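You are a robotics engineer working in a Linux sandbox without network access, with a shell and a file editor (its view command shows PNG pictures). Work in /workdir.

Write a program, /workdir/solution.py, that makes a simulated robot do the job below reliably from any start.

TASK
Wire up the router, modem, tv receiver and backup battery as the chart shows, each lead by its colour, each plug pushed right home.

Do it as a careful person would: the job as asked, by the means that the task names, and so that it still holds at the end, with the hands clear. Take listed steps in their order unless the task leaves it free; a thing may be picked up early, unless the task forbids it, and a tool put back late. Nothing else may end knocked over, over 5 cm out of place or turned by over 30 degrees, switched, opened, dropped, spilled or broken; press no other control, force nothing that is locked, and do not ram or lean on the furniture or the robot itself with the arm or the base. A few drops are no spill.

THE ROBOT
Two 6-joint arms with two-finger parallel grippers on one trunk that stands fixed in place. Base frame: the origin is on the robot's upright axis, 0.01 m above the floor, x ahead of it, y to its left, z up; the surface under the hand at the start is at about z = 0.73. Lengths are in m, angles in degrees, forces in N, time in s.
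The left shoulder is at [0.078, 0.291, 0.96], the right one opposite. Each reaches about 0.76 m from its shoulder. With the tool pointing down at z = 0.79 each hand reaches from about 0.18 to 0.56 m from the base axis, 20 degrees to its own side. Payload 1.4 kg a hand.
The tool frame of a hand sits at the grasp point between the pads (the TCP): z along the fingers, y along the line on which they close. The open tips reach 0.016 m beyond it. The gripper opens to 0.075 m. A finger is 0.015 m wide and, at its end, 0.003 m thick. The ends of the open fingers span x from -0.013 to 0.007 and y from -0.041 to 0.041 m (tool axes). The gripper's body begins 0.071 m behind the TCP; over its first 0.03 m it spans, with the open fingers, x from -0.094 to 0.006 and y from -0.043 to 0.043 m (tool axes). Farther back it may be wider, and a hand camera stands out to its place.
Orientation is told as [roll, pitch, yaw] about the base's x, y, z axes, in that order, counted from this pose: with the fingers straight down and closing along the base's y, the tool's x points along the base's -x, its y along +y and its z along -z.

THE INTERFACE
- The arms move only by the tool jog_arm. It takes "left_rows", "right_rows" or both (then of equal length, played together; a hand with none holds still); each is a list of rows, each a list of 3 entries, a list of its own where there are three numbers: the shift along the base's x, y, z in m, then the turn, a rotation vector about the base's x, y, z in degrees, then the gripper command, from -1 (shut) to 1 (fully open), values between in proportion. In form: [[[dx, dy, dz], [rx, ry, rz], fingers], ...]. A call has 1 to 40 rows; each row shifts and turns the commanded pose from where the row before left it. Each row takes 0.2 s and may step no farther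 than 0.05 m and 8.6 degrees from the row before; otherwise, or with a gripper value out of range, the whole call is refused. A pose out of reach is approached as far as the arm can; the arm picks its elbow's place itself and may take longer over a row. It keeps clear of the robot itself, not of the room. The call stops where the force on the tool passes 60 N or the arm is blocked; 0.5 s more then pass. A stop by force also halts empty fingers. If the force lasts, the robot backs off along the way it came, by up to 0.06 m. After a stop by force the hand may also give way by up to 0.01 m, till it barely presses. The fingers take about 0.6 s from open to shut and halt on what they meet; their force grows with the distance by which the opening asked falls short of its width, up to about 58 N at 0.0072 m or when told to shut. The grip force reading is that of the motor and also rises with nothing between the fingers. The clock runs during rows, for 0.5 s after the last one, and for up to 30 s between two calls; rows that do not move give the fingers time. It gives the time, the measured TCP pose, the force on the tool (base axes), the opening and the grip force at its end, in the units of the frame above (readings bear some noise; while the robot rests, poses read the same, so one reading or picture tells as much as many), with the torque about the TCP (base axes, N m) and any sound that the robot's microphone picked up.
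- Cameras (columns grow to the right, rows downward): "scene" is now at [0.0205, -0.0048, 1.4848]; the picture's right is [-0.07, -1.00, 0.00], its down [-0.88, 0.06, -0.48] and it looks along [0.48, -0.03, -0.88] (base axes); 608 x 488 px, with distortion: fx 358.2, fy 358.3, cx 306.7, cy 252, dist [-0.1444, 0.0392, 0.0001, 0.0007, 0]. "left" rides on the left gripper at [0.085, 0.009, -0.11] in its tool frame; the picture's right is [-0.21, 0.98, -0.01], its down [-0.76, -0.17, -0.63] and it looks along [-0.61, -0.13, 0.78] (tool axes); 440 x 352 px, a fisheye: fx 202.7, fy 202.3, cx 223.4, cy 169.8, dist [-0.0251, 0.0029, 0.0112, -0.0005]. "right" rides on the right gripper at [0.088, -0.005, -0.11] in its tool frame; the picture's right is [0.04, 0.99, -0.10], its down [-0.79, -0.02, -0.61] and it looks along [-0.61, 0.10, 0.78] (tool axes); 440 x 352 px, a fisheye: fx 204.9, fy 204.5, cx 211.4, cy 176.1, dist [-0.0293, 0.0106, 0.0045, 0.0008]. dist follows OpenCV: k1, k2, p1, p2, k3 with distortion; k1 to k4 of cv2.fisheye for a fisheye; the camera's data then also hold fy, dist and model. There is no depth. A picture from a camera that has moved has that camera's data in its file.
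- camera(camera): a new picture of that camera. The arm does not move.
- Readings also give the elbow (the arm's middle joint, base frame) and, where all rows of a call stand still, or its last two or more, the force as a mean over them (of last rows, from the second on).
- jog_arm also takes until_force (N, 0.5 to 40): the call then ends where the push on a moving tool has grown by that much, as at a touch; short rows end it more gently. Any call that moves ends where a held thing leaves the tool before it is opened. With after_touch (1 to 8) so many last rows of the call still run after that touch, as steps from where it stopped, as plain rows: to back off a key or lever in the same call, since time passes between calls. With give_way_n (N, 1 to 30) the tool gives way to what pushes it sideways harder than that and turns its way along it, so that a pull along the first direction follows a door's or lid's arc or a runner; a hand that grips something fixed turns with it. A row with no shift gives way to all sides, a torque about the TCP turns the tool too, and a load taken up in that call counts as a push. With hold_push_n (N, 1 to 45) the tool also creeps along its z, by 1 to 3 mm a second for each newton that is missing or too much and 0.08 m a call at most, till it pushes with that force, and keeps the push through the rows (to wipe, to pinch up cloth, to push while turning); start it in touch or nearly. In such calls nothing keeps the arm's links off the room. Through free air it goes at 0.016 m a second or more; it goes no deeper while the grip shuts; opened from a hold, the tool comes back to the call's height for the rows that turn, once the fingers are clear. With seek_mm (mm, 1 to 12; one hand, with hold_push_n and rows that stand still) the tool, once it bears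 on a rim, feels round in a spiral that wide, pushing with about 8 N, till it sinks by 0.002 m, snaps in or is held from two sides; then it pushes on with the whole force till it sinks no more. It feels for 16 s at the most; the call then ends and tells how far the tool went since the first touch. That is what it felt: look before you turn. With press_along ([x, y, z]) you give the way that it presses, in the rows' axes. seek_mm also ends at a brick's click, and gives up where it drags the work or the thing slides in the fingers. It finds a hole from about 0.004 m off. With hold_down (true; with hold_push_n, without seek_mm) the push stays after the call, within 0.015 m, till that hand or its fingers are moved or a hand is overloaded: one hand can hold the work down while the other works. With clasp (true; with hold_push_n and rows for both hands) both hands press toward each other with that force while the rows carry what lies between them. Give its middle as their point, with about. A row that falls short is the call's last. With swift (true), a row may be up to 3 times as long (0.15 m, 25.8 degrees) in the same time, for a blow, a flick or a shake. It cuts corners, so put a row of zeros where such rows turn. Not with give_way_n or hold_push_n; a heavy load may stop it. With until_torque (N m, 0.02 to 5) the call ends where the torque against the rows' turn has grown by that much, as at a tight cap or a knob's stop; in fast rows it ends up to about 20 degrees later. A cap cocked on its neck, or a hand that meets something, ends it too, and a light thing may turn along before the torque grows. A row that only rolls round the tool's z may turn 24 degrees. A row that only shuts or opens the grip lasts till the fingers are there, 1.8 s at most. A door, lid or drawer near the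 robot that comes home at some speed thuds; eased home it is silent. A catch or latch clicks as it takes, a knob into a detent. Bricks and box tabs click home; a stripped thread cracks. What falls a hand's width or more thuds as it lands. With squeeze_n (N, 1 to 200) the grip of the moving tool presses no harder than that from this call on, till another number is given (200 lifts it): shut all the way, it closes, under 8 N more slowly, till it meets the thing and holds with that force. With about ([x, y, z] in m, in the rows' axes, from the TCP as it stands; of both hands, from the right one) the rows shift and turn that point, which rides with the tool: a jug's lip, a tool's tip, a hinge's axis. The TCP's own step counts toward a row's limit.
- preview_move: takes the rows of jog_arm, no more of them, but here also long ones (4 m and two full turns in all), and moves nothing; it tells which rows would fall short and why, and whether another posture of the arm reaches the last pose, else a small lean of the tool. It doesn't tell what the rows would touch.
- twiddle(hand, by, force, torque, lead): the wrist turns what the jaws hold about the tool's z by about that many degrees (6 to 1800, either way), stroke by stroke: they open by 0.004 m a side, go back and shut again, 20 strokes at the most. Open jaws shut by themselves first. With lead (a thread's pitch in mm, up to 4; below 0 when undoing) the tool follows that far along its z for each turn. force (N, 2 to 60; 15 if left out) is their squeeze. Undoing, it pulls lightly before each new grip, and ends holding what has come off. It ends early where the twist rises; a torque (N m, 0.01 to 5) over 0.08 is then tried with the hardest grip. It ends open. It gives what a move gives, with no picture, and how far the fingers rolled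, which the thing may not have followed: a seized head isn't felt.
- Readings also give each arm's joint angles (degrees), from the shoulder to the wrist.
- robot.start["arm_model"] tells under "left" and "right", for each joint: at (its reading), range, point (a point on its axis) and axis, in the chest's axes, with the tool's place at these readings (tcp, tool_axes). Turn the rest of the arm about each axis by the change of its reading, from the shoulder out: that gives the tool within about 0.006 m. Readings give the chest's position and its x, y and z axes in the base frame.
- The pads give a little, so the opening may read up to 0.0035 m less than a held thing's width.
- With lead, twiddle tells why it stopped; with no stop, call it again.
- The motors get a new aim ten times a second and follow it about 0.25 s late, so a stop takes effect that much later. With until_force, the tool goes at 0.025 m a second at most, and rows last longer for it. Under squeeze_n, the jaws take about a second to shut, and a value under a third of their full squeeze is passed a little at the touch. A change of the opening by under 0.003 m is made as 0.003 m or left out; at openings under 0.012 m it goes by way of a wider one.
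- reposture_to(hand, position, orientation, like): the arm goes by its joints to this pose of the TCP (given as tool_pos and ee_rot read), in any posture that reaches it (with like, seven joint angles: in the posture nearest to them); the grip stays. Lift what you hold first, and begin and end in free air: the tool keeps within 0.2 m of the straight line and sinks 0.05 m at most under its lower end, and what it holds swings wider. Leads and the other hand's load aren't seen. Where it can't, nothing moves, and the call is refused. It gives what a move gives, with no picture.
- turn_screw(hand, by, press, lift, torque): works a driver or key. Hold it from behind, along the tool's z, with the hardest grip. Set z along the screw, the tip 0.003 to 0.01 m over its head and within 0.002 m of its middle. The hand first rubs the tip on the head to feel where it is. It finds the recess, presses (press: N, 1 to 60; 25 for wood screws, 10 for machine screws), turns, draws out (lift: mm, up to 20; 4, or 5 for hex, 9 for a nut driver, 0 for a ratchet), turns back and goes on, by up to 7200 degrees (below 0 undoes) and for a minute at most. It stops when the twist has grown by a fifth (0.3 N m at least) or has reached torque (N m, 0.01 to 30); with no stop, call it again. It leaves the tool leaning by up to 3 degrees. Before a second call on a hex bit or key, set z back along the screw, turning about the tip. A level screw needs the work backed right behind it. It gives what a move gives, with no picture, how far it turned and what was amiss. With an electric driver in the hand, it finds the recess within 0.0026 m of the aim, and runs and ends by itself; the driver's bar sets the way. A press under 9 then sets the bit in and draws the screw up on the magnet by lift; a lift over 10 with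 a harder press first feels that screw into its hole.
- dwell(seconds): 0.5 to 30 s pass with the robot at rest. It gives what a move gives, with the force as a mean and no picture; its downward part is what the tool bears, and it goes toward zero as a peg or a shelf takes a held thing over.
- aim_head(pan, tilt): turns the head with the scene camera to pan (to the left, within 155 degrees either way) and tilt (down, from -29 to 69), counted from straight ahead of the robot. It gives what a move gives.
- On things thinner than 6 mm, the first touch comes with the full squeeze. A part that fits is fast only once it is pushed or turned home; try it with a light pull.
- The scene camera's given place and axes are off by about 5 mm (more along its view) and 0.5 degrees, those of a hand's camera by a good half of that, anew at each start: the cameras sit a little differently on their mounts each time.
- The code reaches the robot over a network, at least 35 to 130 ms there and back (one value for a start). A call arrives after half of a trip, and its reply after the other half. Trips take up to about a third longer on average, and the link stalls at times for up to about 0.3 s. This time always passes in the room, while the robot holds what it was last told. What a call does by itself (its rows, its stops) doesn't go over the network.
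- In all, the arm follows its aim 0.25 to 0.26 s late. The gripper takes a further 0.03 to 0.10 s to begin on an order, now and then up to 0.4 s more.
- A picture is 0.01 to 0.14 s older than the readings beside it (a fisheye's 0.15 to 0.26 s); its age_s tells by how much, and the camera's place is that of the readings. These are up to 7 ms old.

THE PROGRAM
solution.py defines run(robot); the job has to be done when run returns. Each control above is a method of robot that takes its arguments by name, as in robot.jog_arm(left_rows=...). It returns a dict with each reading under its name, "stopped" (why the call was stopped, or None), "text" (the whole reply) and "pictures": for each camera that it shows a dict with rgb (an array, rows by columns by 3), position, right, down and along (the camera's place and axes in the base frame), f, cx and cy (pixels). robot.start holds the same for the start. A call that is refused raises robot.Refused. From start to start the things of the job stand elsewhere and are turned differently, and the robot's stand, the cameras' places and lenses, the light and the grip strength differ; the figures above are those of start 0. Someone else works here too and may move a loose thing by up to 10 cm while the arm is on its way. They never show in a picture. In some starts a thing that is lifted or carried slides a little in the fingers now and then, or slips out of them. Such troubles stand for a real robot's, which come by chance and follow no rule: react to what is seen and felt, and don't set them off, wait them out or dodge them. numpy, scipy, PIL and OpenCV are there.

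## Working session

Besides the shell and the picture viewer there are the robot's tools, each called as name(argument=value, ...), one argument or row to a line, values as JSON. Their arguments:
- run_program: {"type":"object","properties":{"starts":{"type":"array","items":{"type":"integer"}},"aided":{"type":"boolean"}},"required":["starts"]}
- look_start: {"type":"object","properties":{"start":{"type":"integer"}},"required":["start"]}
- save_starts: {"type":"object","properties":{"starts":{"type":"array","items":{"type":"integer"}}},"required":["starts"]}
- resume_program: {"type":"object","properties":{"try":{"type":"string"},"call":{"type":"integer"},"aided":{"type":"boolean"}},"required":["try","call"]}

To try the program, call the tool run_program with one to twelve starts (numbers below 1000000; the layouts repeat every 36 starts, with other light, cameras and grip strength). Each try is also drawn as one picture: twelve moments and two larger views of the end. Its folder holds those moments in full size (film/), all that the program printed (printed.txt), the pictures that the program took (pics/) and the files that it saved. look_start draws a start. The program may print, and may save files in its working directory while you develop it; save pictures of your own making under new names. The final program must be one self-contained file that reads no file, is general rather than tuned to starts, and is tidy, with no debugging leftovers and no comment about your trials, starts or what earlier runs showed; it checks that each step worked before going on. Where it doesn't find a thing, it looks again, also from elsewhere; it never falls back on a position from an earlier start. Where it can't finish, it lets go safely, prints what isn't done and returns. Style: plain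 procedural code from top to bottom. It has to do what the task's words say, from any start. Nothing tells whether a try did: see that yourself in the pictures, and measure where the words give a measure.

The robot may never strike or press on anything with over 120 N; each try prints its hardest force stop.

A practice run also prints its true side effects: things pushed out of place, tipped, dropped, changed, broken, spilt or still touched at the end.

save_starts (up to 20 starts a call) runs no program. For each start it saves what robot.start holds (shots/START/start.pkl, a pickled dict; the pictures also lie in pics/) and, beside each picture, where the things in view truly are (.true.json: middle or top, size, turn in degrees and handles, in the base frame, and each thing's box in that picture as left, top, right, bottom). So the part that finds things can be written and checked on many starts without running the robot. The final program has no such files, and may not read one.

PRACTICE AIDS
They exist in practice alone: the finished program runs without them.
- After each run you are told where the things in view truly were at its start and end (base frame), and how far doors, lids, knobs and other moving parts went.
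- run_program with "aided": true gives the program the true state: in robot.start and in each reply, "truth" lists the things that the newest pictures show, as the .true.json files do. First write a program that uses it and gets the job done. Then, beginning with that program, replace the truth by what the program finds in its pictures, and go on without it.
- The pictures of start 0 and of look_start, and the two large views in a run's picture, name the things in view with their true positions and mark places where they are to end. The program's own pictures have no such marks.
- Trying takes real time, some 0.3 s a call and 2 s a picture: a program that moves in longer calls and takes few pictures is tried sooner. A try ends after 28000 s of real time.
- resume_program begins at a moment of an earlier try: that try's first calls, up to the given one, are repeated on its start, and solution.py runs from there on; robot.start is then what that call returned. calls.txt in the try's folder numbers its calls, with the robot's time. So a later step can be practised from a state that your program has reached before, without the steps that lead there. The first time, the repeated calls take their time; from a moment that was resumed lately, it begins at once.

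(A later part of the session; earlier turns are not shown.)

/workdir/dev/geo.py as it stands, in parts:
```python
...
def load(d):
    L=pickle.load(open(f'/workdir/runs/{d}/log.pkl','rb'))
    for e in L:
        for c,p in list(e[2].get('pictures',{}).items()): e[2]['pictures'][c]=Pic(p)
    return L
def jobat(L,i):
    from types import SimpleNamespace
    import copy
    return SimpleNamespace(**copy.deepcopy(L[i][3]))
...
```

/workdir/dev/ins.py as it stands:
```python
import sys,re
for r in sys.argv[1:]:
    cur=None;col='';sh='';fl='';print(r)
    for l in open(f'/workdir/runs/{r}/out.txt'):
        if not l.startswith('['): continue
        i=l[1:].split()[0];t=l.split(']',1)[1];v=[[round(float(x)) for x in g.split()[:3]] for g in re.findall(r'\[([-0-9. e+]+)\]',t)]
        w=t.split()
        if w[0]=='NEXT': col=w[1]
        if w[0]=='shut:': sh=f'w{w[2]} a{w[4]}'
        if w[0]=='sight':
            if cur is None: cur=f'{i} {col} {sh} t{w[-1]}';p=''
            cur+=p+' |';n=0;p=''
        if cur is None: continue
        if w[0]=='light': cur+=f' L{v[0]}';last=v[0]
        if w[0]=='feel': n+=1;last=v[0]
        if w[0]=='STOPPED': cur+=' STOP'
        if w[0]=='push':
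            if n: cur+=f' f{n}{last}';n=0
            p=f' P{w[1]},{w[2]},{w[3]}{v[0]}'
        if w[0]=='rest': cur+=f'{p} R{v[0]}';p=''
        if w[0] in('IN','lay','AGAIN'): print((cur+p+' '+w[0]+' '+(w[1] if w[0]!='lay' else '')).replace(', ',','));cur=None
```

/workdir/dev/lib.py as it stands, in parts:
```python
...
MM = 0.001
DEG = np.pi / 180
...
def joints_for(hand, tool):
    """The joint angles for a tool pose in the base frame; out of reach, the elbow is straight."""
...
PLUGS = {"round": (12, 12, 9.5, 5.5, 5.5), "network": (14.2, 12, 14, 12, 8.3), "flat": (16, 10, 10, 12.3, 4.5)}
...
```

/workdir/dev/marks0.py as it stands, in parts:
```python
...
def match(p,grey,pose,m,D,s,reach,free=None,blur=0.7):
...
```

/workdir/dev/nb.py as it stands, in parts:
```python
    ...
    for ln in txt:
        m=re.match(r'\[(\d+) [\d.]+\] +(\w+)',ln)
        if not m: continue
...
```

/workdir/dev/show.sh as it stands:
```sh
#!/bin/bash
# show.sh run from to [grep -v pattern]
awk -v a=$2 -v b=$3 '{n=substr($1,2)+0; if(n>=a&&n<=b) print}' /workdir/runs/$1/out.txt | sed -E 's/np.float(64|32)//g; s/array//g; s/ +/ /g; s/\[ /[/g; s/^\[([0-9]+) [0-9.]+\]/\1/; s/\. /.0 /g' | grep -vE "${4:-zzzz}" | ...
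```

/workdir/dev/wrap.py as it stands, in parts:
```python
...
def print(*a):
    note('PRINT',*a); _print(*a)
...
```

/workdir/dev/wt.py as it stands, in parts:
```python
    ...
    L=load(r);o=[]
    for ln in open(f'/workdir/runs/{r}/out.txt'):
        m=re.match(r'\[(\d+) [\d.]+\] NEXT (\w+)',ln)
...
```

View /tmp/m.png

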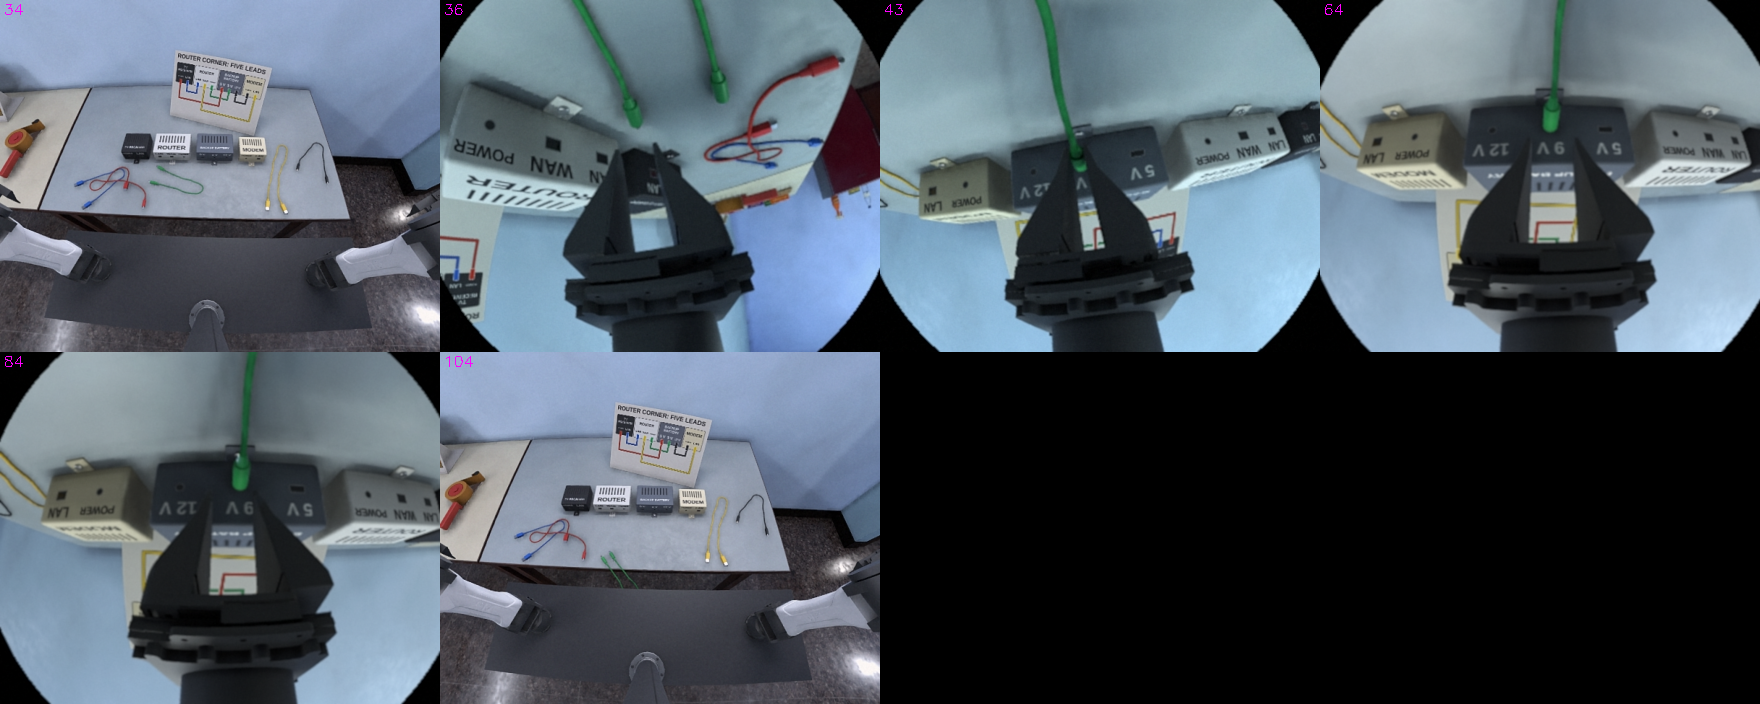

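```bash
cd /workdir/dev; export OMP_NUM_THREADS=1; python3 ins.py 037_start4{5,6,7,8,9} | sed 's/ IN True//' | cut -c1-110 | awk '{printf "%s%s",$0,(NR%2?"  ||  ":"\n")}'; echo; W=150 ./show.sh 037_start49 281 352 'feel' | cut -c1-130;  W=150 ./show.sh 037_start47 295 332 'feel' | cut -c1-130; python3 - <<'E'
from lib import *
from geo import *
np.set_printoptions(precision=3)
L=load('037_start45')
for i in range(93,101):
    n,k,e,s,w=L[i]
    print(i,len(k['right_rows']),(joints_for('right',s['aim']['right'])/DEG).round(),np.round(e['right_joint angles']),e['right_ft_force'],[x for x in e if not x.startswith(('left','right_','chest','head'))][3:])
print(L[98][2]['text'][:600])
E
```

```text
037_start45  ||  43 green w11.4 a12.1 t91 | L[2,2,0] P38,1,0[17,8,-11] R[17,0,-9] IN False
64 green w11.4 a12.1 t94 | STOP P46,-2,-2[23,-3,-4] R[23,-2,-4] AGAIN BACKUP  ||  84 green w11.4 a12.1 t97 | STOP P46,-2,-2[14,1,-7] R[-140,145,-39] AGAIN BACKUP
135 red w11.4 a10.2 t91 | L[5,1,0] P22,-2,0[12,-1,-1] R[14,-2,0]  ||  174 red w16.0 a10.9 t90 | L[4,1,0] P22,-4,0[13,5,0] R[12,0,0]
270 yellow w13.8 a10.0 t91 | L[6,0,1] P22,-2,0[17,4,-1] R[18,-1,0]  ||  307 yellow w14.1 a10.5 t91 | L[6,-1,1] P22,-3,0[16,-1,0] R[17,1,1]
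370 blue w14.1 a10.9 t90 | L[7,0,0] P18,1,0[18,4,-2] R[18,-1,0]  ||  393 blue w13.9 a10.0 t91 | L[7,1,2] P22,-3,0[18,2,0] R[19,0,1]
432 black w11.3 a9.9 t91 | L[2,0,-1] P22,-1,0[10,-1,-2] R[11,1,0]  ||  461 black w11.3 a10.4 t90 | L[5,0,2] P22,-3,0[12,-1,-1] R[13,0,1]
037_start46  ||  54 green w11.4 a13.4 t91 | L[4,0,1] P18,1,0[13,6,-2] R[12,0,-1]
81 green w11.4 a12.2 t91 | L[3,1,0] P22,-3,0[11,4,0] R[11,0,-1]  ||  138 yellow w14.0 a10.1 t91 | L[7,-1,0] P10,0,0[18,0,0] R[17,1,0]
174 yellow w14.0 a13.4 t90 | L[7,0,1] P14,0,0[18,2,-1] R[19,0,0]  ||  213 red w16.0 a10.8 t91 | L[3,2,0] P22,-3,0[11,6,0] R[10,0,0]
240 red w11.4 a13.0 t91 | L[5,0,1] P18,1,0[12,-3,-1] R[14,1,-1]  ||  279 black w11.4 a10.2 t90 | L[5,1,-1] P10,1,0[13,3,-1] R[12,-1,-1]
302 black w11.4 a9.2 t92 | L[5,1,1] P22,-1,0[16,7,-3] R[12,-1,-3]  ||  354 blue w14.0 a12.5 t90 | L[8,0,2] P14,0,0[18,1,-1] R[19,0,-1]
389 blue w14.0 a12.1 t91 | L[7,0,1] P18,1,0[18,-3,-1] R[19,-2,-1]  ||  037_start47
55 green w11.4 a11.3 t91 | L[4,1,1] P22,-1,0[14,2,-2] R[12,-2,0]  ||  81 green w11.4 a8.9 t91 | L[2,0,0] P22,-1,0[10,2,-3] R[11,-1,-1]
137 yellow w14.0 a11.8 t91 | L[6,0,1] P22,-2,0[16,-2,-1] R[18,1,-1]  ||  177 yellow w14.0 a8.4 t88 | L[5,0,-1] P22,-1,0[15,1,-3] R[15,-1,-1]
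218 red w11.4 a12.0 t92 | L[3,0,0] STOP STOP P22,-3,0[12,0,0] R[12,1,0]  ||  249 red w16.1 a10.3 t91 | L[4,2,-1] P22,-1,0[12,2,-3] R[11,-2,0]
304 black w11.4 a12.1 t90 | L[-1,-2,0] P14,0,0[15,-12,3] R[9,-9,0] IN False  ||  323 black w11.4 a12.1 t84 | AGAIN MODEM
365 black w11.4 a12.7 t92 | L[4,0,1] P26,2,3[12,-5,-4] R[12,1,-2]  ||  516 blue w14.0 a8.3 t90 | L[4,0,0] P18,-3,0[3,1,-1] | L[5,2,2] P22,-1,0[15,3,-2] R[16,2,0]
559 blue w14.0 a12.4 t91 | L[7,0,0] P22,-2,0[17,0,-2] R[18,-2,0]  ||  586 black w11.1 a10.7 t90 | L[3,-1,-1] P22,-2,0[10,-3,-1] R[10,2,-1]
037_start48  ||  43 green w11.9 a10.5 t90 | L[5,-1,1] P22,-1,0[14,-3,-2] R[14,0,-1]
71 green w11.7 a9.6 t91 | L[6,0,2] P22,-2,0[16,-3,-2] R[15,1,-1]  ||  126 red w11.7 a13.3 t92 | L[6,0,1] P22,-2,0[14,-1,-1] R[15,2,-1]
156 red w16.2 a12.4 t91 | L[5,1,0] P22,-3,0[15,7,0] R[13,0,0]  ||  197 yellow w14.1 a11.5 t91 | L[5,0,0] P18,1,0[14,-2,-2] R[15,2,-1]
234 yellow w14.1 a11.4 t90 | L[5,-1,0] P10,1,0[18,-2,-2] R[16,0,-2]  ||  284 black w11.9 a9.7 t91 | L[3,0,-1] P22,-1,0[10,-3,-2] R[11,1,-1]
311 black w11.9 a10.4 t88 | L[8,1,3] P26,1,3[16,-5,-2] R[17,-1,0]  ||  377 blue w14.1 a12.9 t91 | L[8,-1,3] P14,0,0[20,3,-1] R[22,0,0]
413 blue w14.3 a11.1 t85 | L[9,1,4] P22,-3,0[20,2,1] R[21,1,1]  ||  037_start49
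69 green w12.0 a11.1 t91 | L[6,-1,2] P10,2,0[16,-4,-1] R[15,0,0]  ||  92 green w12.0 a12.5 t91 | L[6,-1,1] P10,1,0[14,-2,-1] R[14,0,-1]
127 red w12.0 a13.1 t91 | L[4,0,-1] P10,1,0[12,-2,-1] R[13,-2,-1]  ||  151 red w16.0 a12.4 t90 | L[6,1,3] P10,0,0[16,3,0] R[15,-2,0]
202 yellow w14.3 a12.8 t91 | L[6,-1,2] P10,1,0[18,-1,-1] R[18,0,0]  ||  238 yellow w14.3 a12.8 t87 | L[7,0,4] P22,-3,0[20,4,1] R[20,0,1]
294 black w12.6 a13.1 t90 | L[18,2,8] P46,-8,-2[28,-8,-2] R[28,-2,1] IN False  ||  316 black w12.6 a13.1 t98 | STOP STOP STOP STOP P46,3,-2[10,-1,-4] R[10,-1,-4] AGAIN BACKUP
336 black w12.6 a13.1 t92 | P30,-4,-3[22,-7,3] R[22,-3,5] AGAIN BACKUP  ||  373 black w12.0 a12.6 t92 | L[4,1,0] P14,1,0[12,-2,-2] R[13,0,-1]
436 blue w14.0 a13.2 t90 | L[7,1,1] P10,0,0[18,1,0] R[19,-1,0]  ||  470 blue w14.0 a12.6 t91 | L[9,0,2] P10,0,0[20,1,0] R[21,0,0]

281 NEXT black round [-152.0 -268.] 70 0.77 L 84 to BACKUP BATTERY 12 V 2
281 grip ('right', (0, 15, 0.0, (0.8)))
283 see round [-152.0 -265.] 72 score 0.73 crowd 0.08
286 down: floor 0.9 miss [1.99 6.99 0.06] F[1.4 1.8 -6.8] w24.1 T[0.381, -0.26, 0.74] -19.0 90
288 down: floor 0.9 miss [0.13 11.17 0.09] F[1.2 1.9 -8.2] w23.5 T[0.378, -0.262, 0.74] -18.0 90
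290 down: floor 0.4 miss [2.22 0.63 0.0 ] F[2.5 2.5 -8.3] w23.5 T[0.372, -0.261, 0.74] -12.0 90
291 shut: width 12.6 ahead 13.1 z 0.5 F[3.0 2.5 -9.1] w11.9 T[0.365, -0.26, 0.74] -23.0 90
294 sight [0.07 0.43 0.79 0.04 0.01 0.0 ] nose [-12.8 2.19 5.41] F[1.7 0.2 -2.9] w11.3 T[0.472, -0.114, 0.769] -92.0 90
299 touch [4.4 -0.6 -0.2]
300 light [18.5 1.5 8.3]
301 push 10 -8 0 [21.8 0.8 8.7 -0.0 -7.6 -0.0 ] 11 F[8.3 -0.5 2.6] w11.3 T[0.506, -0.113, 0.767] -91.0 98
302 push 14 -8 0 [21.6 -0.6 8.0 -0.3 -7.5 0.0 ] 14 F[14.7 0.1 -3.4] w11.3 T[0.506, -0.113, 0.767] -91.0 98
303 push 18 -8 0 [21.6 -0.8 8.5 -0.3 -7.4 0.2] 19 F[19.6 0.5 -4.5] w11.3 T[0.506, -0.113, 0.767] -91.0 98
304 push 22 -11 0 [21.5 -0.9 6.9 -0.6 -9.5 0.2] 23 F[23.4 0.3 -3.9] w11.3 T[0.507, -0.113, 0.764] -91.0 100
305 push 26 -8 3 [21.9 -0.9 5.5 -0.3 -8.0 2.9] 20 F[23.6 -0.2 -7.3] w11.3 T[0.506, -0.114, 0.764] -88.0 98
306 push 30 -8 -3 [21.7 -3.6 1.3 -0.8 -6.7 -2.8] 22 F[27.2 0.0 -12.1] w11.3 T[0.506, -0.113, 0.761] -94.0 97
307 push 34 -6 0 [28.0 -6.8 -0.2 -0.3 -6.8 -1.0 ] 21 F[26.9 -0.8 -12.3] w11.3 T[0.512, -0.117, 0.759] -92.0 98
308 push 38 -8 0 [28.1 -7.2 -1.0 -0.3 -6.7 -0.6] 24 F[35.3 0.0 -23.0 ] w11.3 T[0.512, -0.117, 0.759] -91.0 98
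309 push 42 -10 2 [28.3 -6.9 0.1 -0.2 -8.3 1.2] 23 F[37.8 -0.4 -26.0 ] w11.3 T[0.512, -0.118, 0.759] -90.0 100
310 push 46 -8 -2 [28.2 -7.8 -1.9 -0.1 -6.3 -1.1] 23 F[40.3 0.3 -32.7] w11.3 T[0.512, -0.117, 0.759] -92.0 98
312 rest [27.5 -2.4 1.1] F[0.1 -0.3 -0.1] w11.3 T[0.512, -0.117, 0.759] -92.0 98
312 IN False BACKUP BATTERY 12 V black round right off [17.8 -2.4 1.1]
316 sight [0.68 -1.93 0.36 0.06 -0.05 -0.21] nose [3.34 3.66 23.67] F[0.3 0.1 -1.8] w27.3 T[0.512, -0.117, 0.759] -92.0 98
321 push 10 3 0 [8.1 -3.4 -3.5 -0.7 2.7 0.0 ] 11 F[9.7 0.3 -2.0 ] w11.3 T[0.512, -0.118, 0.76] -88.0 96
322 push 14 3 0 [7.9 -3.9 -3.5 -0.7 2.9 0.0 ] 16 F[14.1 0.3 -2.3] w11.3 T[0.512, -0.118, 0.76] -89.0 96
323 push 18 3 0 [7.9 -4.2 -3.5 -0.5 3.0 0.0 ] 21 F[18.1 0.3 -2.6] w11.3 T[0.512, -0.118, 0.76] -89.0 96
324 push 22 0 0 [8.4 -4.1 -2.6 0.0 0.8 0.2] 26 F[21.3 -0.2 0.3] w11.3 T[0.512, -0.118, 0.759] -89.0 98
325 push 26 3 3 [7.9 -4.6 -4.4 0.1 2.8 2.1] 26 F[23.9 -0.6 -6.9] w11.3 T[0.512, -0.119, 0.76] -87.0 97
326 push 30 3 -3 [9.1 -4.9 -4.8 -0.2 3.0 -1.8] 27 F[27.5 0.3 -12.5] w11.3 T[0.513, -0.117, 0.76] -92.0 97
327 STOPPED right stopped in row 2 (right hand): the arm was blocked; the commanded pose is now the measured one {}
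327 push 34 5 0 [10.2 -1.2 -3.8 1.1 5.1 -0.1] 0 F[0.0 0.0 0.] w11.3 T[0.514, -0.118, 0.761] -91.0 95
328 STOPPED right stopped in row 15 (right hand): the arm was blocked; the commanded pose is now the measured one {}
328 push 38 3 0 [10.1 -0.8 -3.3 2.8 4.3 0.1] 0 F[0.0 0.0 0.] w11.3 T[0.514, -0.118, 0.761] -91.0 95
329 STOPPED right stopped in row 15 (right hand): the arm was blocked; the commanded pose is now the measured one {}
329 push 42 1 2 [9.8 -0.3 -2.6 4.0 3.2 0.1] 0 F[0.0 0.0 0.] w11.3 T[0.513, -0.117, 0.761] -91.0 95
330 STOPPED right stopped in row 15 (right hand): the force on the tool passed its limit at 60 N (the readings are from after the 
330 push 46 3 -2 [9.8 -0.8 -3.6 2.1 4.1 -0.7] 0 F[0.0 0.0 0.] w11.0 T[0.513, -0.117, 0.76] -92.0 95
332 rest [9.9 -0.6 -4.1] F[-0.5 -0.0 0.7] w11.0 T[0.513, -0.117, 0.76] -92.0 96
332 AGAIN BACKUP BATTERY 12 V True False
336 sight [0.28 0.26 1.37 0.0 -0.26 0.06] nose [14.06 -3.59 27.01] F[-2.0 0.6 -0.7] w27.0 T[0.513, -0.117, 0.761] -92.0 92
340 push 10 -4 0 [19.1 -5.6 4.1 -1.0 -4.0 -0.3] 12 F[9.4 0.6 0.2] w11.3 T[0.513, -0.118, 0.761] -88.0 94
341 push 14 -4 0 [19.5 -6.3 3.9 -1.2 -3.9 0.0 ] 16 F[15.2 1.0 -3.4] w11.3 T[0.513, -0.119, 0.761] -88.0 94
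342 push 18 -4 0 [19.2 -6.5 3.3 -1.4 -4.0 0.1] 20 F[19.0 1.1 -3.7] w11.3 T[0.513, -0.119, 0.761] -88.0 94
343 push 22 -7 0 [19.9 -6.4 4.6 -1.5 -5.9 0.5] 25 F[22.3 1.1 -2.0 ] w11.3 T[0.514, -0.119, 0.761] -88.0 94
344 push 26 -4 3 [19.8 -6.5 3.4 -1.1 -4.8 1.9] 22 F[23.8 -0.1 -7.6] w11.0 T[0.514, -0.119, 0.761] -88.0 94
345 heard snap
345 push 30 -4 -3 [21.6 -7.4 3.0 -2.1 -4.0 -2.0 ] 24 F[28.1 0.9 -13.5] w11.0 T[0.516, -0.117, 0.761] -92.0 93
347 rest [21.9 -3.2 5.0 ] F[-0.5 0.0 0.4] w11.0 T[0.516, -0.117, 0.761] -92.0 93
347 AGAIN BACKUP BATTERY 12 V True True
352 NEXT black round [-124.0 -232.] -102 0.81 L 73 to MODEM POWER 0
352 grip ('right', (3, 15, 0.0, (0.0)))
295 NEXT black round [-84.0 -164.] 99 0.59 L 81 to MODEM POWER 2
295 grip ('right', 'FINAL')
297 see round [-76.5 -160.2] 90 score 0.56 crowd 0.0
300 down: floor -1.0 miss [2.03 1.54 0.02] F[0.8 1.5 -4.7] w22.7 T[0.454, -0.145, 0.744] 180.0 90
301 shut: width 11.4 ahead 12.1 z -0.8 F[1.3 1.5 -5.2] w10.0 T[0.455, -0.145, 0.744] 176.0 90
304 sight [0.09 0.51 0.18 -0.05 -2.01 -0.08] nose [-13.1 -0.15 4.9 ] F[1.4 0.3 -2.7] w10.0 T[0.482, -0.182, 0.771] 87.0 90
309 touch [-2.9 -3.1 -4.7]
313 touch [-2.6 -0.1 -1.6]
314 light [-0.7 -1.7 -0.2]
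315 push 6 0 0 [3.8 -6.1 -0.1 -0.3 -0.1 -0.4] 9 F[5.9 1.8 0.2] w10.0 T[0.499, -0.186, 0.765] 86.0 87
316 push 10 0 0 [11.4 -11.5 3.1 -0.6 -1.0 -0.7] 10 F[9.2 0.7 -1.9] w10.0 T[0.506, -0.19, 0.768] 86.0 87
317 push 14 0 0 [14.7 -12.3 3.3 -0.1 -0.0 -0.0 ] 16 F[13.5 0.2 -1.7] w10.0 T[0.51, -0.191, 0.769] 87.0 88
319 rest [9.1 -9.1 0.3] F[1.1 0.1 -0.6] w10.0 T[0.504, -0.191, 0.767] 87.0 89
319 IN False MODEM POWER black round right off [-0.0 -9.1 0.3]
323 sight [-0.72 0.03 0.13 -0.11 0.05 -0.22] nose [-1.75 -2.62 20.85] F[1.4 0.3 -2.3] w27.0 T[0.491, -0.186, 0.746] 61.0 84
327 AGAIN MODEM POWER False True
332 TURN black [-60.0 -234.] -67 ('right', -3, 15, 60)
93 2 [  32.   45.   -4. -101.  -30.  -31.] [ 38.  48.   0.  87.  17. 114.  36.] [-41.3, -9.0, 15.4] ["right joints allow a turn about the tool's z of", 'stops so far', 'truth', 'pictures']
94 2 [ 32.  49.  -7. -98. -35. -39.] [ 38.  48.   0.  87.  17. 114.  35.] [-43.3, -1.6, 17.2] ["right joints allow a turn about the tool's z of", 'stops so far', 'truth', 'pictures']
95 2 [ 30.  49.  -7. -99. -32. -35.] [ 38.  48.   0.  87.  19. 112.  35.] [-4.1, -2.1, 0.4] ["right joints allow a turn about the tool's z of", 'stops so far', 'stopped in row 2 (right hand)', 'truth', 'pictures']
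96 13 [ 38.  48.  -3. -71. -22. -35.] [ 37.  47.   0.  92.  10. 112.  34.] [-42.0, 2.1, 27.4] ["right joints allow a turn about the tool's z of", 'stops so far', 'truth', 'pictures']
97 2 [  29.   50.    0. -107.  -34.  -32.] [ 37.  47.   0.  91.  14. 110.  36.] [-18.9, -7.4, 11.5] ["right joints allow a turn about the tool's z of", 'stops so far', 'truth', 'pictures']
98 8 [  28.   55.   -6. -105.  -35.  -37.] [46. 54.  0. 78. 32. 99. 34.] [2.6, -2.1, 6.8] ["right joints allow a turn about the tool's z of", 'stops so far', 'truth', 'pictures']
99 4 [ 37.  47.   0. -77. -20. -36.] [53. 68.  0. 48. 58. 89. 28.] [2.2, -8.9, 16.2] ["right joints allow a turn about the tool's z of", 'stops so far', 'truth', 'pictures']
100 1 [ 46.  54. -13. -58.  -8. -34.] [54. 69.  0. 47. 58. 88. 28.] [2.8, -5.3, 14.3] ["right joints allow a turn about the tool's z of", 'stops so far', 'truth', 'pictures']
clock: 154.8
left_tool_pos: [0.1817, 0.6009, 0.9454]
left_ee_rot: [0.6, -20.3, 67.8]
left_ft_force: [-0.1, 0.7, 1.1]
left_ft_torque: [0.03, -0.01, -0.02]
left_grip_width: 0.0302
left_finger_force: 0.1
left_joint angles: [-67.7, 2.8, 0.0, 109.6, 47.3, 90.7, 0.1]
left_elbow: [0.0719, 0.3299, 1.224]
right_tool_pos: [0.4032, 0.0505, 0.7588]
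right_ee_rot: [2.4, -18.6, 10.3]
right_ft_force: [2.6, -2.1, 6.8]
right_ft_torque: [-0.01, -0.15, 0.0]
right_grip_width: 0.0103
right_finger_force: 52.9
right_joint angles: [45.7, 53.5, 0.0, 77.6, 32.3, 98.7, 33.8]
right_elbow: [0.222, -0.1338, 1.1171]
right jo
```

```bash
cd /workdir/dev; export OMP_NUM_THREADS=1; cat > pd.py <<'E'
from lib import *
from geo import *
import sys,re
for r in sys.argv[1:]:
    L=load(r);txt=open(f'/workdir/runs/{r}/out.txt').read().replace('np.float64','').splitlines();out=[];job=jobat(L,34 if L[34][0]=='camera' else 32)
    ry=np.arctan2(job.row[1,0],job.row[0,0])/DEG;print(r)
    for ln in txt:
        m=re.match(r'\[(\d+) [\d.]+\] +(\w+)',ln)
        if not m: continue
        if m[2]=='sight': out=[]
        if m[2] in('push','rest'):
            F=np.array(re.search(r'F\[(.*?)\]',ln)[1].split(),float);t=re.search(r'T\[(.*?)\] (\S+) (\S+)',ln)
            out.append((F,np.array(t[1].split(','),float),(float(t[2])-ry)%180-90,float(t[3])-90))
        if m[2]=='IN' and 'True' in ln:
            kind=[k for k in PLUGS if k in ln][0]
            print(' ',kind[0],' '.join(f"{F[0]:.0f}/{F[2]:.0f}:{((c-out[-1][1])@job.row[:3,0])/MM:.0f},{y:.0f},{t:.0f}" for F,c,y,t in out[:-1][-6:]).replace('-0','0'))
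E
python3 pd.py 030_start42 037_start4{5,6,7,8}
```

```text
030_start42
  r 10/-2:-6,0,0 13/1:-5,0,4 11/-4:-5,0,0 15/-4:-5,0,0 19/-4:-5,0,0 20/0:0,0,2
  r 10/-2:-5,0,1 14/-2:-5,0,1 18/-2:-5,0,0 21/0:-3,0,4 24/-8:-1,3,2 28/-9:0,-2,2
  f 15/0:-6,3,0 16/2:-5,0,-3 12/-3:-5,0,-3 15/-3:-4,0,-3 18/-2:-4,0,-3 20/2:0,0,1
  r 12/-3:-7,0,0 13/2:-4,-12,4 15/-3:-3,2,0 11/-4:-3,3,-1 15/-4:-3,3,-1 18/-3:0,2,-1
  n 7/-2:-9,0,1 10/0:-6,0,1 11/-3:-5,0,-1 15/-3:-5,1,-1 18/-3:-4,0,-1 21/1:0,0,2
  n 11/-1:-7,0,3 10/-3:-6,0,2 14/-2:-5,0,2 18/-3:-5,0,2 21/0:-4,0,4 23/-6:0,2,1
  n 7/-2:-9,0,1 9/-1:-6,0,1 10/-2:-6,0,0 14/-2:-5,0,0 17/-2:-4,0,0 21/0:0,0,3
  n 7/-1:-12,0,-1 12/0:-12,0,-1 0/0:-26,0,-2 10/8:-6,3,4 8/0:0,0,-1
  r 11/-1:-7,0,2 12/5:-4,1,7 10/-2:-4,0,1 14/0:-4,0,1 18/-2:-4,0,1 20/2:-1,1,5
037_start45
  r 10/-2:-6,0,0 14/1:-4,0,4 11/-3:-4,0,-1 16/-4:-4,0,-1 19/-4:-4,0,-1 20/0:0,0,2
  f 10/-1:-6,-1,-2 11/3:-3,-1,2 10/-2:-3,-1,-1 14/-2:-3,-1,-1 18/-2:-3,-1,-1 20/1:0,0,1
  n 5/-1:-6,0,-1 10/-2:-5,0,-2 14/-3:-4,0,-2 18/-3:-4,0,-3 20/1:0,0,1
  n 6/-2:-9,1,-2 10/-2:-5,0,-1 10/-3:-5,1,-2 15/-3:-5,1,-2 18/-3:-5,1,-2 20/0:0,0,0
  n 6/-2:-8,0,0 9/-1:-5,0,0 14/-3:-4,-1,-1 17/-1:0,0,0
  n 6/-2:-9,0,-2 10/-1:-5,0,-2 10/-2:-5,0,-3 15/-3:-5,0,-3 18/-3:-5,0,-3 20/0:0,0,1
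  r 11/-1:-6,1,0 13/4:-4,1,4 10/-2:-4,1,-2 14/-2:-4,1,-2 18/-2:-4,1,-2 20/2:0,0,1
  r 11/-2:-7,1,1 12/2:-4,1,5 10/-2:-4,1,1 14/-2:-4,1,1 18/-2:-4,1,1 20/2:0,1,3
037_start46
  r 6/-1:-6,0,0 10/-2:-4,0,0 14/-2:-2,0,-1 17/-1:0,0,-1
  r 10/-1:-5,0,0 12/3:-4,0,4 10/-2:-4,0,0 14/-2:-4,0,0 18/-2:-4,0,0 20/2:0,0,2
  n 5/0:-4,0,-1 9/-1:0,0,-1
  n 5/-2:-8,0,0 9/-1:-5,0,0 13/-1:0,0,0
  f 7/-2:-6,0,-2 10/-2:-4,0,-2 10/-2:-4,-1,-3 14/-2:-4,-1,-3 18/-1:-3,-1,-3 20/2:0,0,0
  r 6/-2:-6,0,1 11/-2:-4,0,0 11/-3:-4,0,-1 14/-2:-2,0,0 18/-2:0,0,0
  r 6/-1:-5,0,0 9/-1:0,0,0
  r 6/-2:-9,0,2 10/0:-7,0,2 10/-2:-6,0,1 14/-1:-5,0,1 17/0:-2,0,1 21/1:0,0,1
  n 5/-2:-8,0,-1 10/-2:-5,0,-1 13/-1:0,0,0
  n 4/0:-10,0,0 10/0:-6,0,0 10/-2:-6,0,-1 14/-2:-5,0,-1 17/-1:0,0,-1
037_start47
  r 10/0:-7,1,0 12/4:-5,1,5 10/-2:-5,0,-2 14/-1:-5,0,-2 17/-1:-5,0,-2 20/1:0,1,1
  r 11/-1:-7,0,0 12/4:-4,0,5 10/-2:-4,0,-1 14/-2:-4,0,-2 18/-2:-4,0,-2 20/1:0,0,2
  n 5/-2:-9,1,0 9/0:-6,1,0 10/-2:-5,1,-2 14/-2:-5,1,-2 18/-3:-5,1,-2 20/1:0,1,2
  n 6/0:-9,1,-2 9/1:-6,1,-2 9/-1:-6,1,-4 14/-2:-6,1,-4 18/-2:-6,1,-4 20/2:0,1,0
  r 16/4:-5,0,-3 0/0:-4,-3,-2 10/0:-5,0,-1 14/-3:-5,0,-1 18/-3:-5,0,-1 0/0:0,1,2
  f 10/1:-6,1,1 13/6:-4,1,5 10/-2:-4,0,-1 14/-2:-4,0,-2 18/-2:-4,0,-2 21/0:0,1,2
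  r 11/2:-6,3,4 10/-2:-5,1,-1 14/-3:-5,1,-1 18/-2:-5,1,-1 20/1:-4,2,2 24/-6:0,4,0
  n 10/2:-8,0,0 11/8:-5,0,4 10/-1:-5,1,-2 13/-1:-5,1,-2 18/-1:-4,0,-2 19/3:0,0,2
  n 6/-1:-9,1,-1 10/0:-6,1,-1 10/-2:-6,1,-2 14/-1:-5,1,-2 18/-2:-5,1,-2 20/2:0,1,1
  r 11/-1:-7,2,2 11/5:-5,3,6 10/-2:-5,1,1 14/-2:-5,2,1 18/-2:-4,2,1 20/2:0,2,4
037_start48
  r 10/-2:-7,1,0 13/3:-5,1,4 10/-2:-4,1,-1 14/-2:-4,2,-2 19/-3:-4,2,-2 20/1:0,1,2
  r 11/-1:-7,1,0 12/3:-5,1,5 10/-2:-5,2,0 14/-2:-4,2,-1 17/-2:-4,2,-1 20/0:0,1,2
  r 11/-3:-7,0,1 16/-3:-4,0,5 11/-4:-4,1,0 16/-4:-4,1,0 20/-5:-4,1,0 22/-4:0,0,3
  f 6/-2:-6,1,0 10/-2:-6,0,-1 11/-2:-6,0,-1 14/-2:-4,0,-1 18/-2:-4,0,-1 20/1:0,1,2
  n 6/-1:-6,1,-1 10/-3:-5,1,-2 14/-3:-4,1,-2 17/-1:0,1,-2
  n 5/-1:-5,1,-1 9/-1:0,1,-2
  r 14/0:-5,73,5 15/1:-4,46,2 11/-3:-4,-31,-1 14/-3:-4,-32,-1 18/-2:-3,-28,-1 21/-1:0,56,2
  r 12/4:-5,4,1 10/-3:-5,-7,-3 14/-3:-5,-8,-3 18/-3:-5,-8,-3 21/1:-2,0,-1 24/-7:0,-3,-2
  n 4/-1:-10,1,-1 9/0:-5,0,-1 12/0:0,1,-1
  n 4/0:-10,0,-5 10/-2:-7,1,-5 15/-3:-7,1,-5 19/-3:-7,0,-5 21/-2:0,1,-1
```

```bash
cd /workdir/dev; wc -l src/*.py; cat src/60_insert.py
```

```text
  135 src/10_head.py
  175 src/20_row.py
  398 src/30_arm.py
  280 src/40_plugs.py
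   47 src/45_chart.py
  264 src/50_handling.py
  121 src/55_turning.py
  192 src/60_insert.py
  136 src/70_main.py
 1748 total
# ---------------------------------------------------------------- plugging in

# How hard the nose is held against a box while it feels for the socket, and the arm's stiffness there in N/m.
LIGHT_PUSH = np.array([3.0, 0, 0])
SPRING = np.array([0, 200, 450])

# The pushes that start a plug in its socket and those that take it home: newtons, and degrees of pitch and yaw to rock it by.
STARTING_PUSHES = [(6, 0, 0), (10, 0, 0), (13, -4, 0), (15, 0, 3), (16, 3, 0), (17, 0, -3), (18, -3, 0)]
FIRM_PUSHES = [(10, 0, 0), (14, 0, 0), (18, 0, 0), (22, -3, 0), (26, 0, 3), (30, 0, -3), (34, 2, 0), (38, 0, 0), (42, -2, 2), (46, 0, -2)]


def nose_at(job, grip):
    """Where the held plug's nose is, from the socket's mouth."""
    return (inverse(grip.mouth) @ tool_now(job, grip.hand) @ grip.nose)[:3, 3]


def with_nose_at(grip, offset, axes=np.eye(3)):
    """The tool's pose with the nose at this offset from the socket's mouth."""
    return grip.mouth @ make_pose(offset, axes) @ inverse(grip.nose)


def sight_socket(job, grip, socket):
    """Notes where the socket's mouth lies by the arm's own reckoning, from a picture by the hand's camera."""
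    seen = place_hand(job, grip.hand, look(job, grip.hand))
    grip.mouth = make_pose(socket.place)
    if seen is not None:
        grip.mouth = tool_now(job, grip.hand) @ inverse(seen) @ grip.mouth
    note("    sight", seen is not None and step_between(make_pose(socket.place), grip.mouth) / U6, "nose", nose_at(job, grip) / MM, dev_plug(job, grip.hand))  # DEV


def press(job, grip, force, rows=3):
    """Lets the nose press with a force, from where the joints stand."""
    joints = joints_now(job, grip.hand)
    goal = joints + job.bias[grip.hand] + lead_for(job, grip.hand, joints, np.asarray(force, float), grip.nose[:3, 3])
    aim_at(job, grip.hand, *np.linspace(joints_for(grip.hand, job.aim[grip.hand]), goal, rows + 1)[1:])


def push(job, grip, force, pitch, yaw):
    """Lets the nose press with a force, from where it stands and with the plug leaning by so many degrees."""
    goal = with_nose_at(grip, nose_at(job, grip) + [3 * MM, 0, 0], rot_z(yaw * DEG) @ rot_y(pitch * DEG))
    lead = lead_for(job, grip.hand, joints_to_read(job, grip.hand, goal), np.asarray(force, float), grip.nose[:3, 3])
    ease(job, grip.hand, goal, lead, stride=0.012)
    note("      push", round(force[0]), round(pitch), yaw, (step_between(grip.mouth, tool_now(job, grip.hand) @ grip.nose) / U6).round(1), round(abs(lag_of(job, grip.hand)).max() / DEG), dev_plug(job, grip.hand))  # DEV


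def has_sunk(job, grip):
    return nose_at(job, grip)[0] > grip.sunk or "snap" in job.sounds


def has_strayed(job, grip):
    return np.linalg.norm(nose_at(job, grip)[1:]) > 12 * MM or held_width(job, grip.hand) < 8


def touch_front(job, grip, spot):
    """Sets the nose lightly on a spot of the socket's mouth, and notes from what depth on it will count as sunk."""
    job.sounds = job.sounds.replace("snap", "")
    aim = spot.copy()
    for _ in range(3):
        settle(job, grip.hand, with_nose_at(grip, aim - [8 * MM, 0, 0]), 2 * MM, 3)
        settle(job, grip.hand, with_nose_at(grip, aim - [2 * MM, 0, 0]), 1 * MM, 1)
        ease(job, grip.hand, with_nose_at(grip, aim + [5 * MM, 0, 0]), stride=0.003)
        note("    touch", (nose_at(job, grip) / MM).round(1))  # DEV
        off = nose_at(job, grip) * [0, 1, 1] - spot
        if np.linalg.norm(off) < 2.8 * MM or "snap" in job.sounds:
            break
        aim -= 0.6 * off
    press(job, grip, LIGHT_PUSH)
    note("    light", (nose_at(job, grip) / MM).round(1))  # DEV
    grip.sunk = np.clip(nose_at(job, grip)[0] + 2.5 * MM, 3.5 * MM, 11 * MM)


def feel_for_socket(job, grip):
    """Slides the nose to and fro over the box's front, line by line, till it sinks or is held; tells where, or else the middle."""
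    nose, span = nose_at(job, grip), 2.5 * MM
    drag, way = np.array([0, 1.5, 2.2]), np.array([0, np.sign(nose[1]), -np.sign(nose[2])])
    for _ in range(30):
        way[1] = -way[1]
        if nose[2] * way[2] > span:
            way[2], span = -way[2], span + 1.5 * MM
        wanted = np.array([0, way[1] * (1.3 * MM + 0.4 * span) - nose[1], way[2] * 1.1 * MM])
        press(job, grip, LIGHT_PUSH + way * drag + SPRING * wanted)
        moved = nose_at(job, grip) - nose
        nose = nose + moved
        note("      feel", (nose / MM).round(1), (way * drag)[1:].round(1))  # DEV
        if has_sunk(job, grip) or drag[1] > 3.8 and abs(moved[1]) < 1.2 * MM:
            return nose
        if span > 8 * MM or has_strayed(job, grip):
            break
        drag = np.clip(drag + 0.8 * SPRING * (wanted - moved) * way, 0.3, 7)
    return np.zeros(3)


def start_plug(job, grip, toward):
    """Pushes the nose on and toward a spot, ever harder and rocking it; tells whether it sank in."""
    for force, pitch, yaw in STARTING_PUSHES:
        if has_sunk(job, grip) or has_strayed(job, grip):
            break
        aside = np.clip(0.12 * (toward - nose_at(job, grip))[1:] / MM, -0.35, 0.35)
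        push(job, grip, force * np.r_[1, aside], pitch, yaw)
    return has_sunk(job, grip) and not has_strayed(job, grip)


def push_home(job, grip, socket):
    """Pushes the plug on till it is heard to snap in, and notes how it sits. The wrist pushes harder if it also bears down."""
    lever = grip.nose[:3, :3].T @ (grip.nose[:3, 3] - tips_in_tool(0)[:3, 3])
    droop = np.clip(0.6 * nose_at(job, grip)[2] / lever[0] / DEG, -8, 8)
    for force, pitch, yaw in FIRM_PUSHES:
        if "snap" in job.sounds or has_strayed(job, grip):
            break
        push(job, grip, [force, 0, -1.2 * max(0, force - 21)], pitch - droop, yaw)
    press(job, grip, [1, 0, 0], 4)
    press(job, grip, [0, 0, 0], 1)
    note("    rest", (nose_at(job, grip) / MM).round(1), dev_plug(job, grip.hand))  # DEV
    socket.filled = "snap" in job.sounds or not has_strayed(job, grip)
    return "snap" in job.sounds


def back_off(job, grip):
    """Draws the nose straight back from the box."""
    press(job, grip, [1, 0, 0])
    for force in (0, 4, 8):
        goal = with_nose_at(grip, nose_at(job, grip) * [0, 1, 1] - [8 * MM, 0, 0])
        ease(job, grip.hand, goal, lead_for(job, grip.hand, joints_now(job, grip.hand), np.array([-force, 0, 0]), grip.nose[:3, 3]))
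        if nose_at(job, grip)[0] < -2 * MM:
            return
    press(job, grip, [0, 0, 0])


def nose_from(job, held, kind):
    """The pose in the tool's frame of a plug's nose, from that of the spot under its middle."""
    _, height, length = PLUGS[kind][:3]
    return held @ make_pose(np.array([HALF_BODY + length, 0, height / 2]) * job.size * MM)


def leave_socket(job, hand):
    set_fingers(job, hand, 0.03)
    move(job, hand, shifted(tool_now(job, hand), [-0.008, 0, 0.025]), raised(shifted(tool_now(job, hand), [-0.025, 0, 0])))


def plug_in(job, end, grip):
    """Brings the held plug to its socket and pushes it home; if it doesn't go in, it stays in the hand."""
    hand, socket = grip.hand, end.socket
    grip.nose, grip.mouth = nose_from(job, grip.held, end.kind), make_pose(socket.place)
    before = with_nose_at(grip, [-14 * MM, 0, 0])
    arrived = travel(job, hand, before, by=round_the_front(job, hand, before))
    for higher, feeling in ((0, False), (2, False), (0, True), (-1, False)):
        if not arrived or abs(held_width(job, hand) - PLUGS[end.kind][0]) > 2:
            break
        spot = np.array([0, 0, higher * MM])
        sight_socket(job, grip, socket)
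        touch_front(job, grip, spot)
        if start_plug(job, grip, feel_for_socket(job, grip) if feeling else spot):
            socket.home = push_home(job, grip, socket)
        if socket.filled:
            note("  IN", socket.home, socket.name, end.colour, end.kind, hand, "off", (nose_at(job, grip) / MM - [PLUGS[end.kind][2] * job.size, 0, 0]).round(1))  # DEV
            leave_socket(job, hand)
            break
        back_off(job, grip)
    return socket.filled


def push_again(job, socket):
    """Feels whether a plug sits in its socket and pushes it home; tells whether it was gone or snapped in."""
    hand = socket.hands[0]
    held = tips_in_tool(TILT) @ make_pose([GRIP_BEHIND * job.size + 2 * MM, 0, 0])
    grip = SimpleNamespace(hand=hand, nose=nose_from(job, held, socket.kind), mouth=make_pose(socket.place))
    home = np.array([PLUGS[socket.kind][2] * job.size * MM, 0, 0])
    job.opening[hand] = 0.028
    travel(job, hand, with_nose_at(grip, home + [-6 * MM, 0, 20 * MM]))
    sight_socket(job, grip, socket)
    settle(job, hand, with_nose_at(grip, home), 1.5 * MM, 3)
    set_fingers(job, hand, 0, 3, squeeze_n=PLUG_SQUEEZE)
    job.sounds = job.sounds.replace("snap", "")
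    socket.filled = held_width(job, hand) > 9
    changed = not socket.filled or push_home(job, grip, socket)
    socket.home = socket.filled and (socket.home or changed)
    note("  AGAIN", socket.name, socket.filled, changed)  # DEV
    leave_socket(job, hand)
    return changed


def mend(job, colour, place):
    """Pushes again on plugs that have not snapped in. For each one heard to pop, goes over the sockets, nearest first, till it is found."""
    for socket in sorted(filled(job), key=lambda socket: (socket.colour != colour, abs(socket.place[1] - place[1]))):
        while socket.filled and not socket.home and socket.pushes < 3:
            socket.pushes += 1
            push_again(job, socket)
        if "pop" in job.sounds and push_again(job, socket):
            job.sounds = job.sounds.replace("pop", "", 1)
    job.sounds = ""
```

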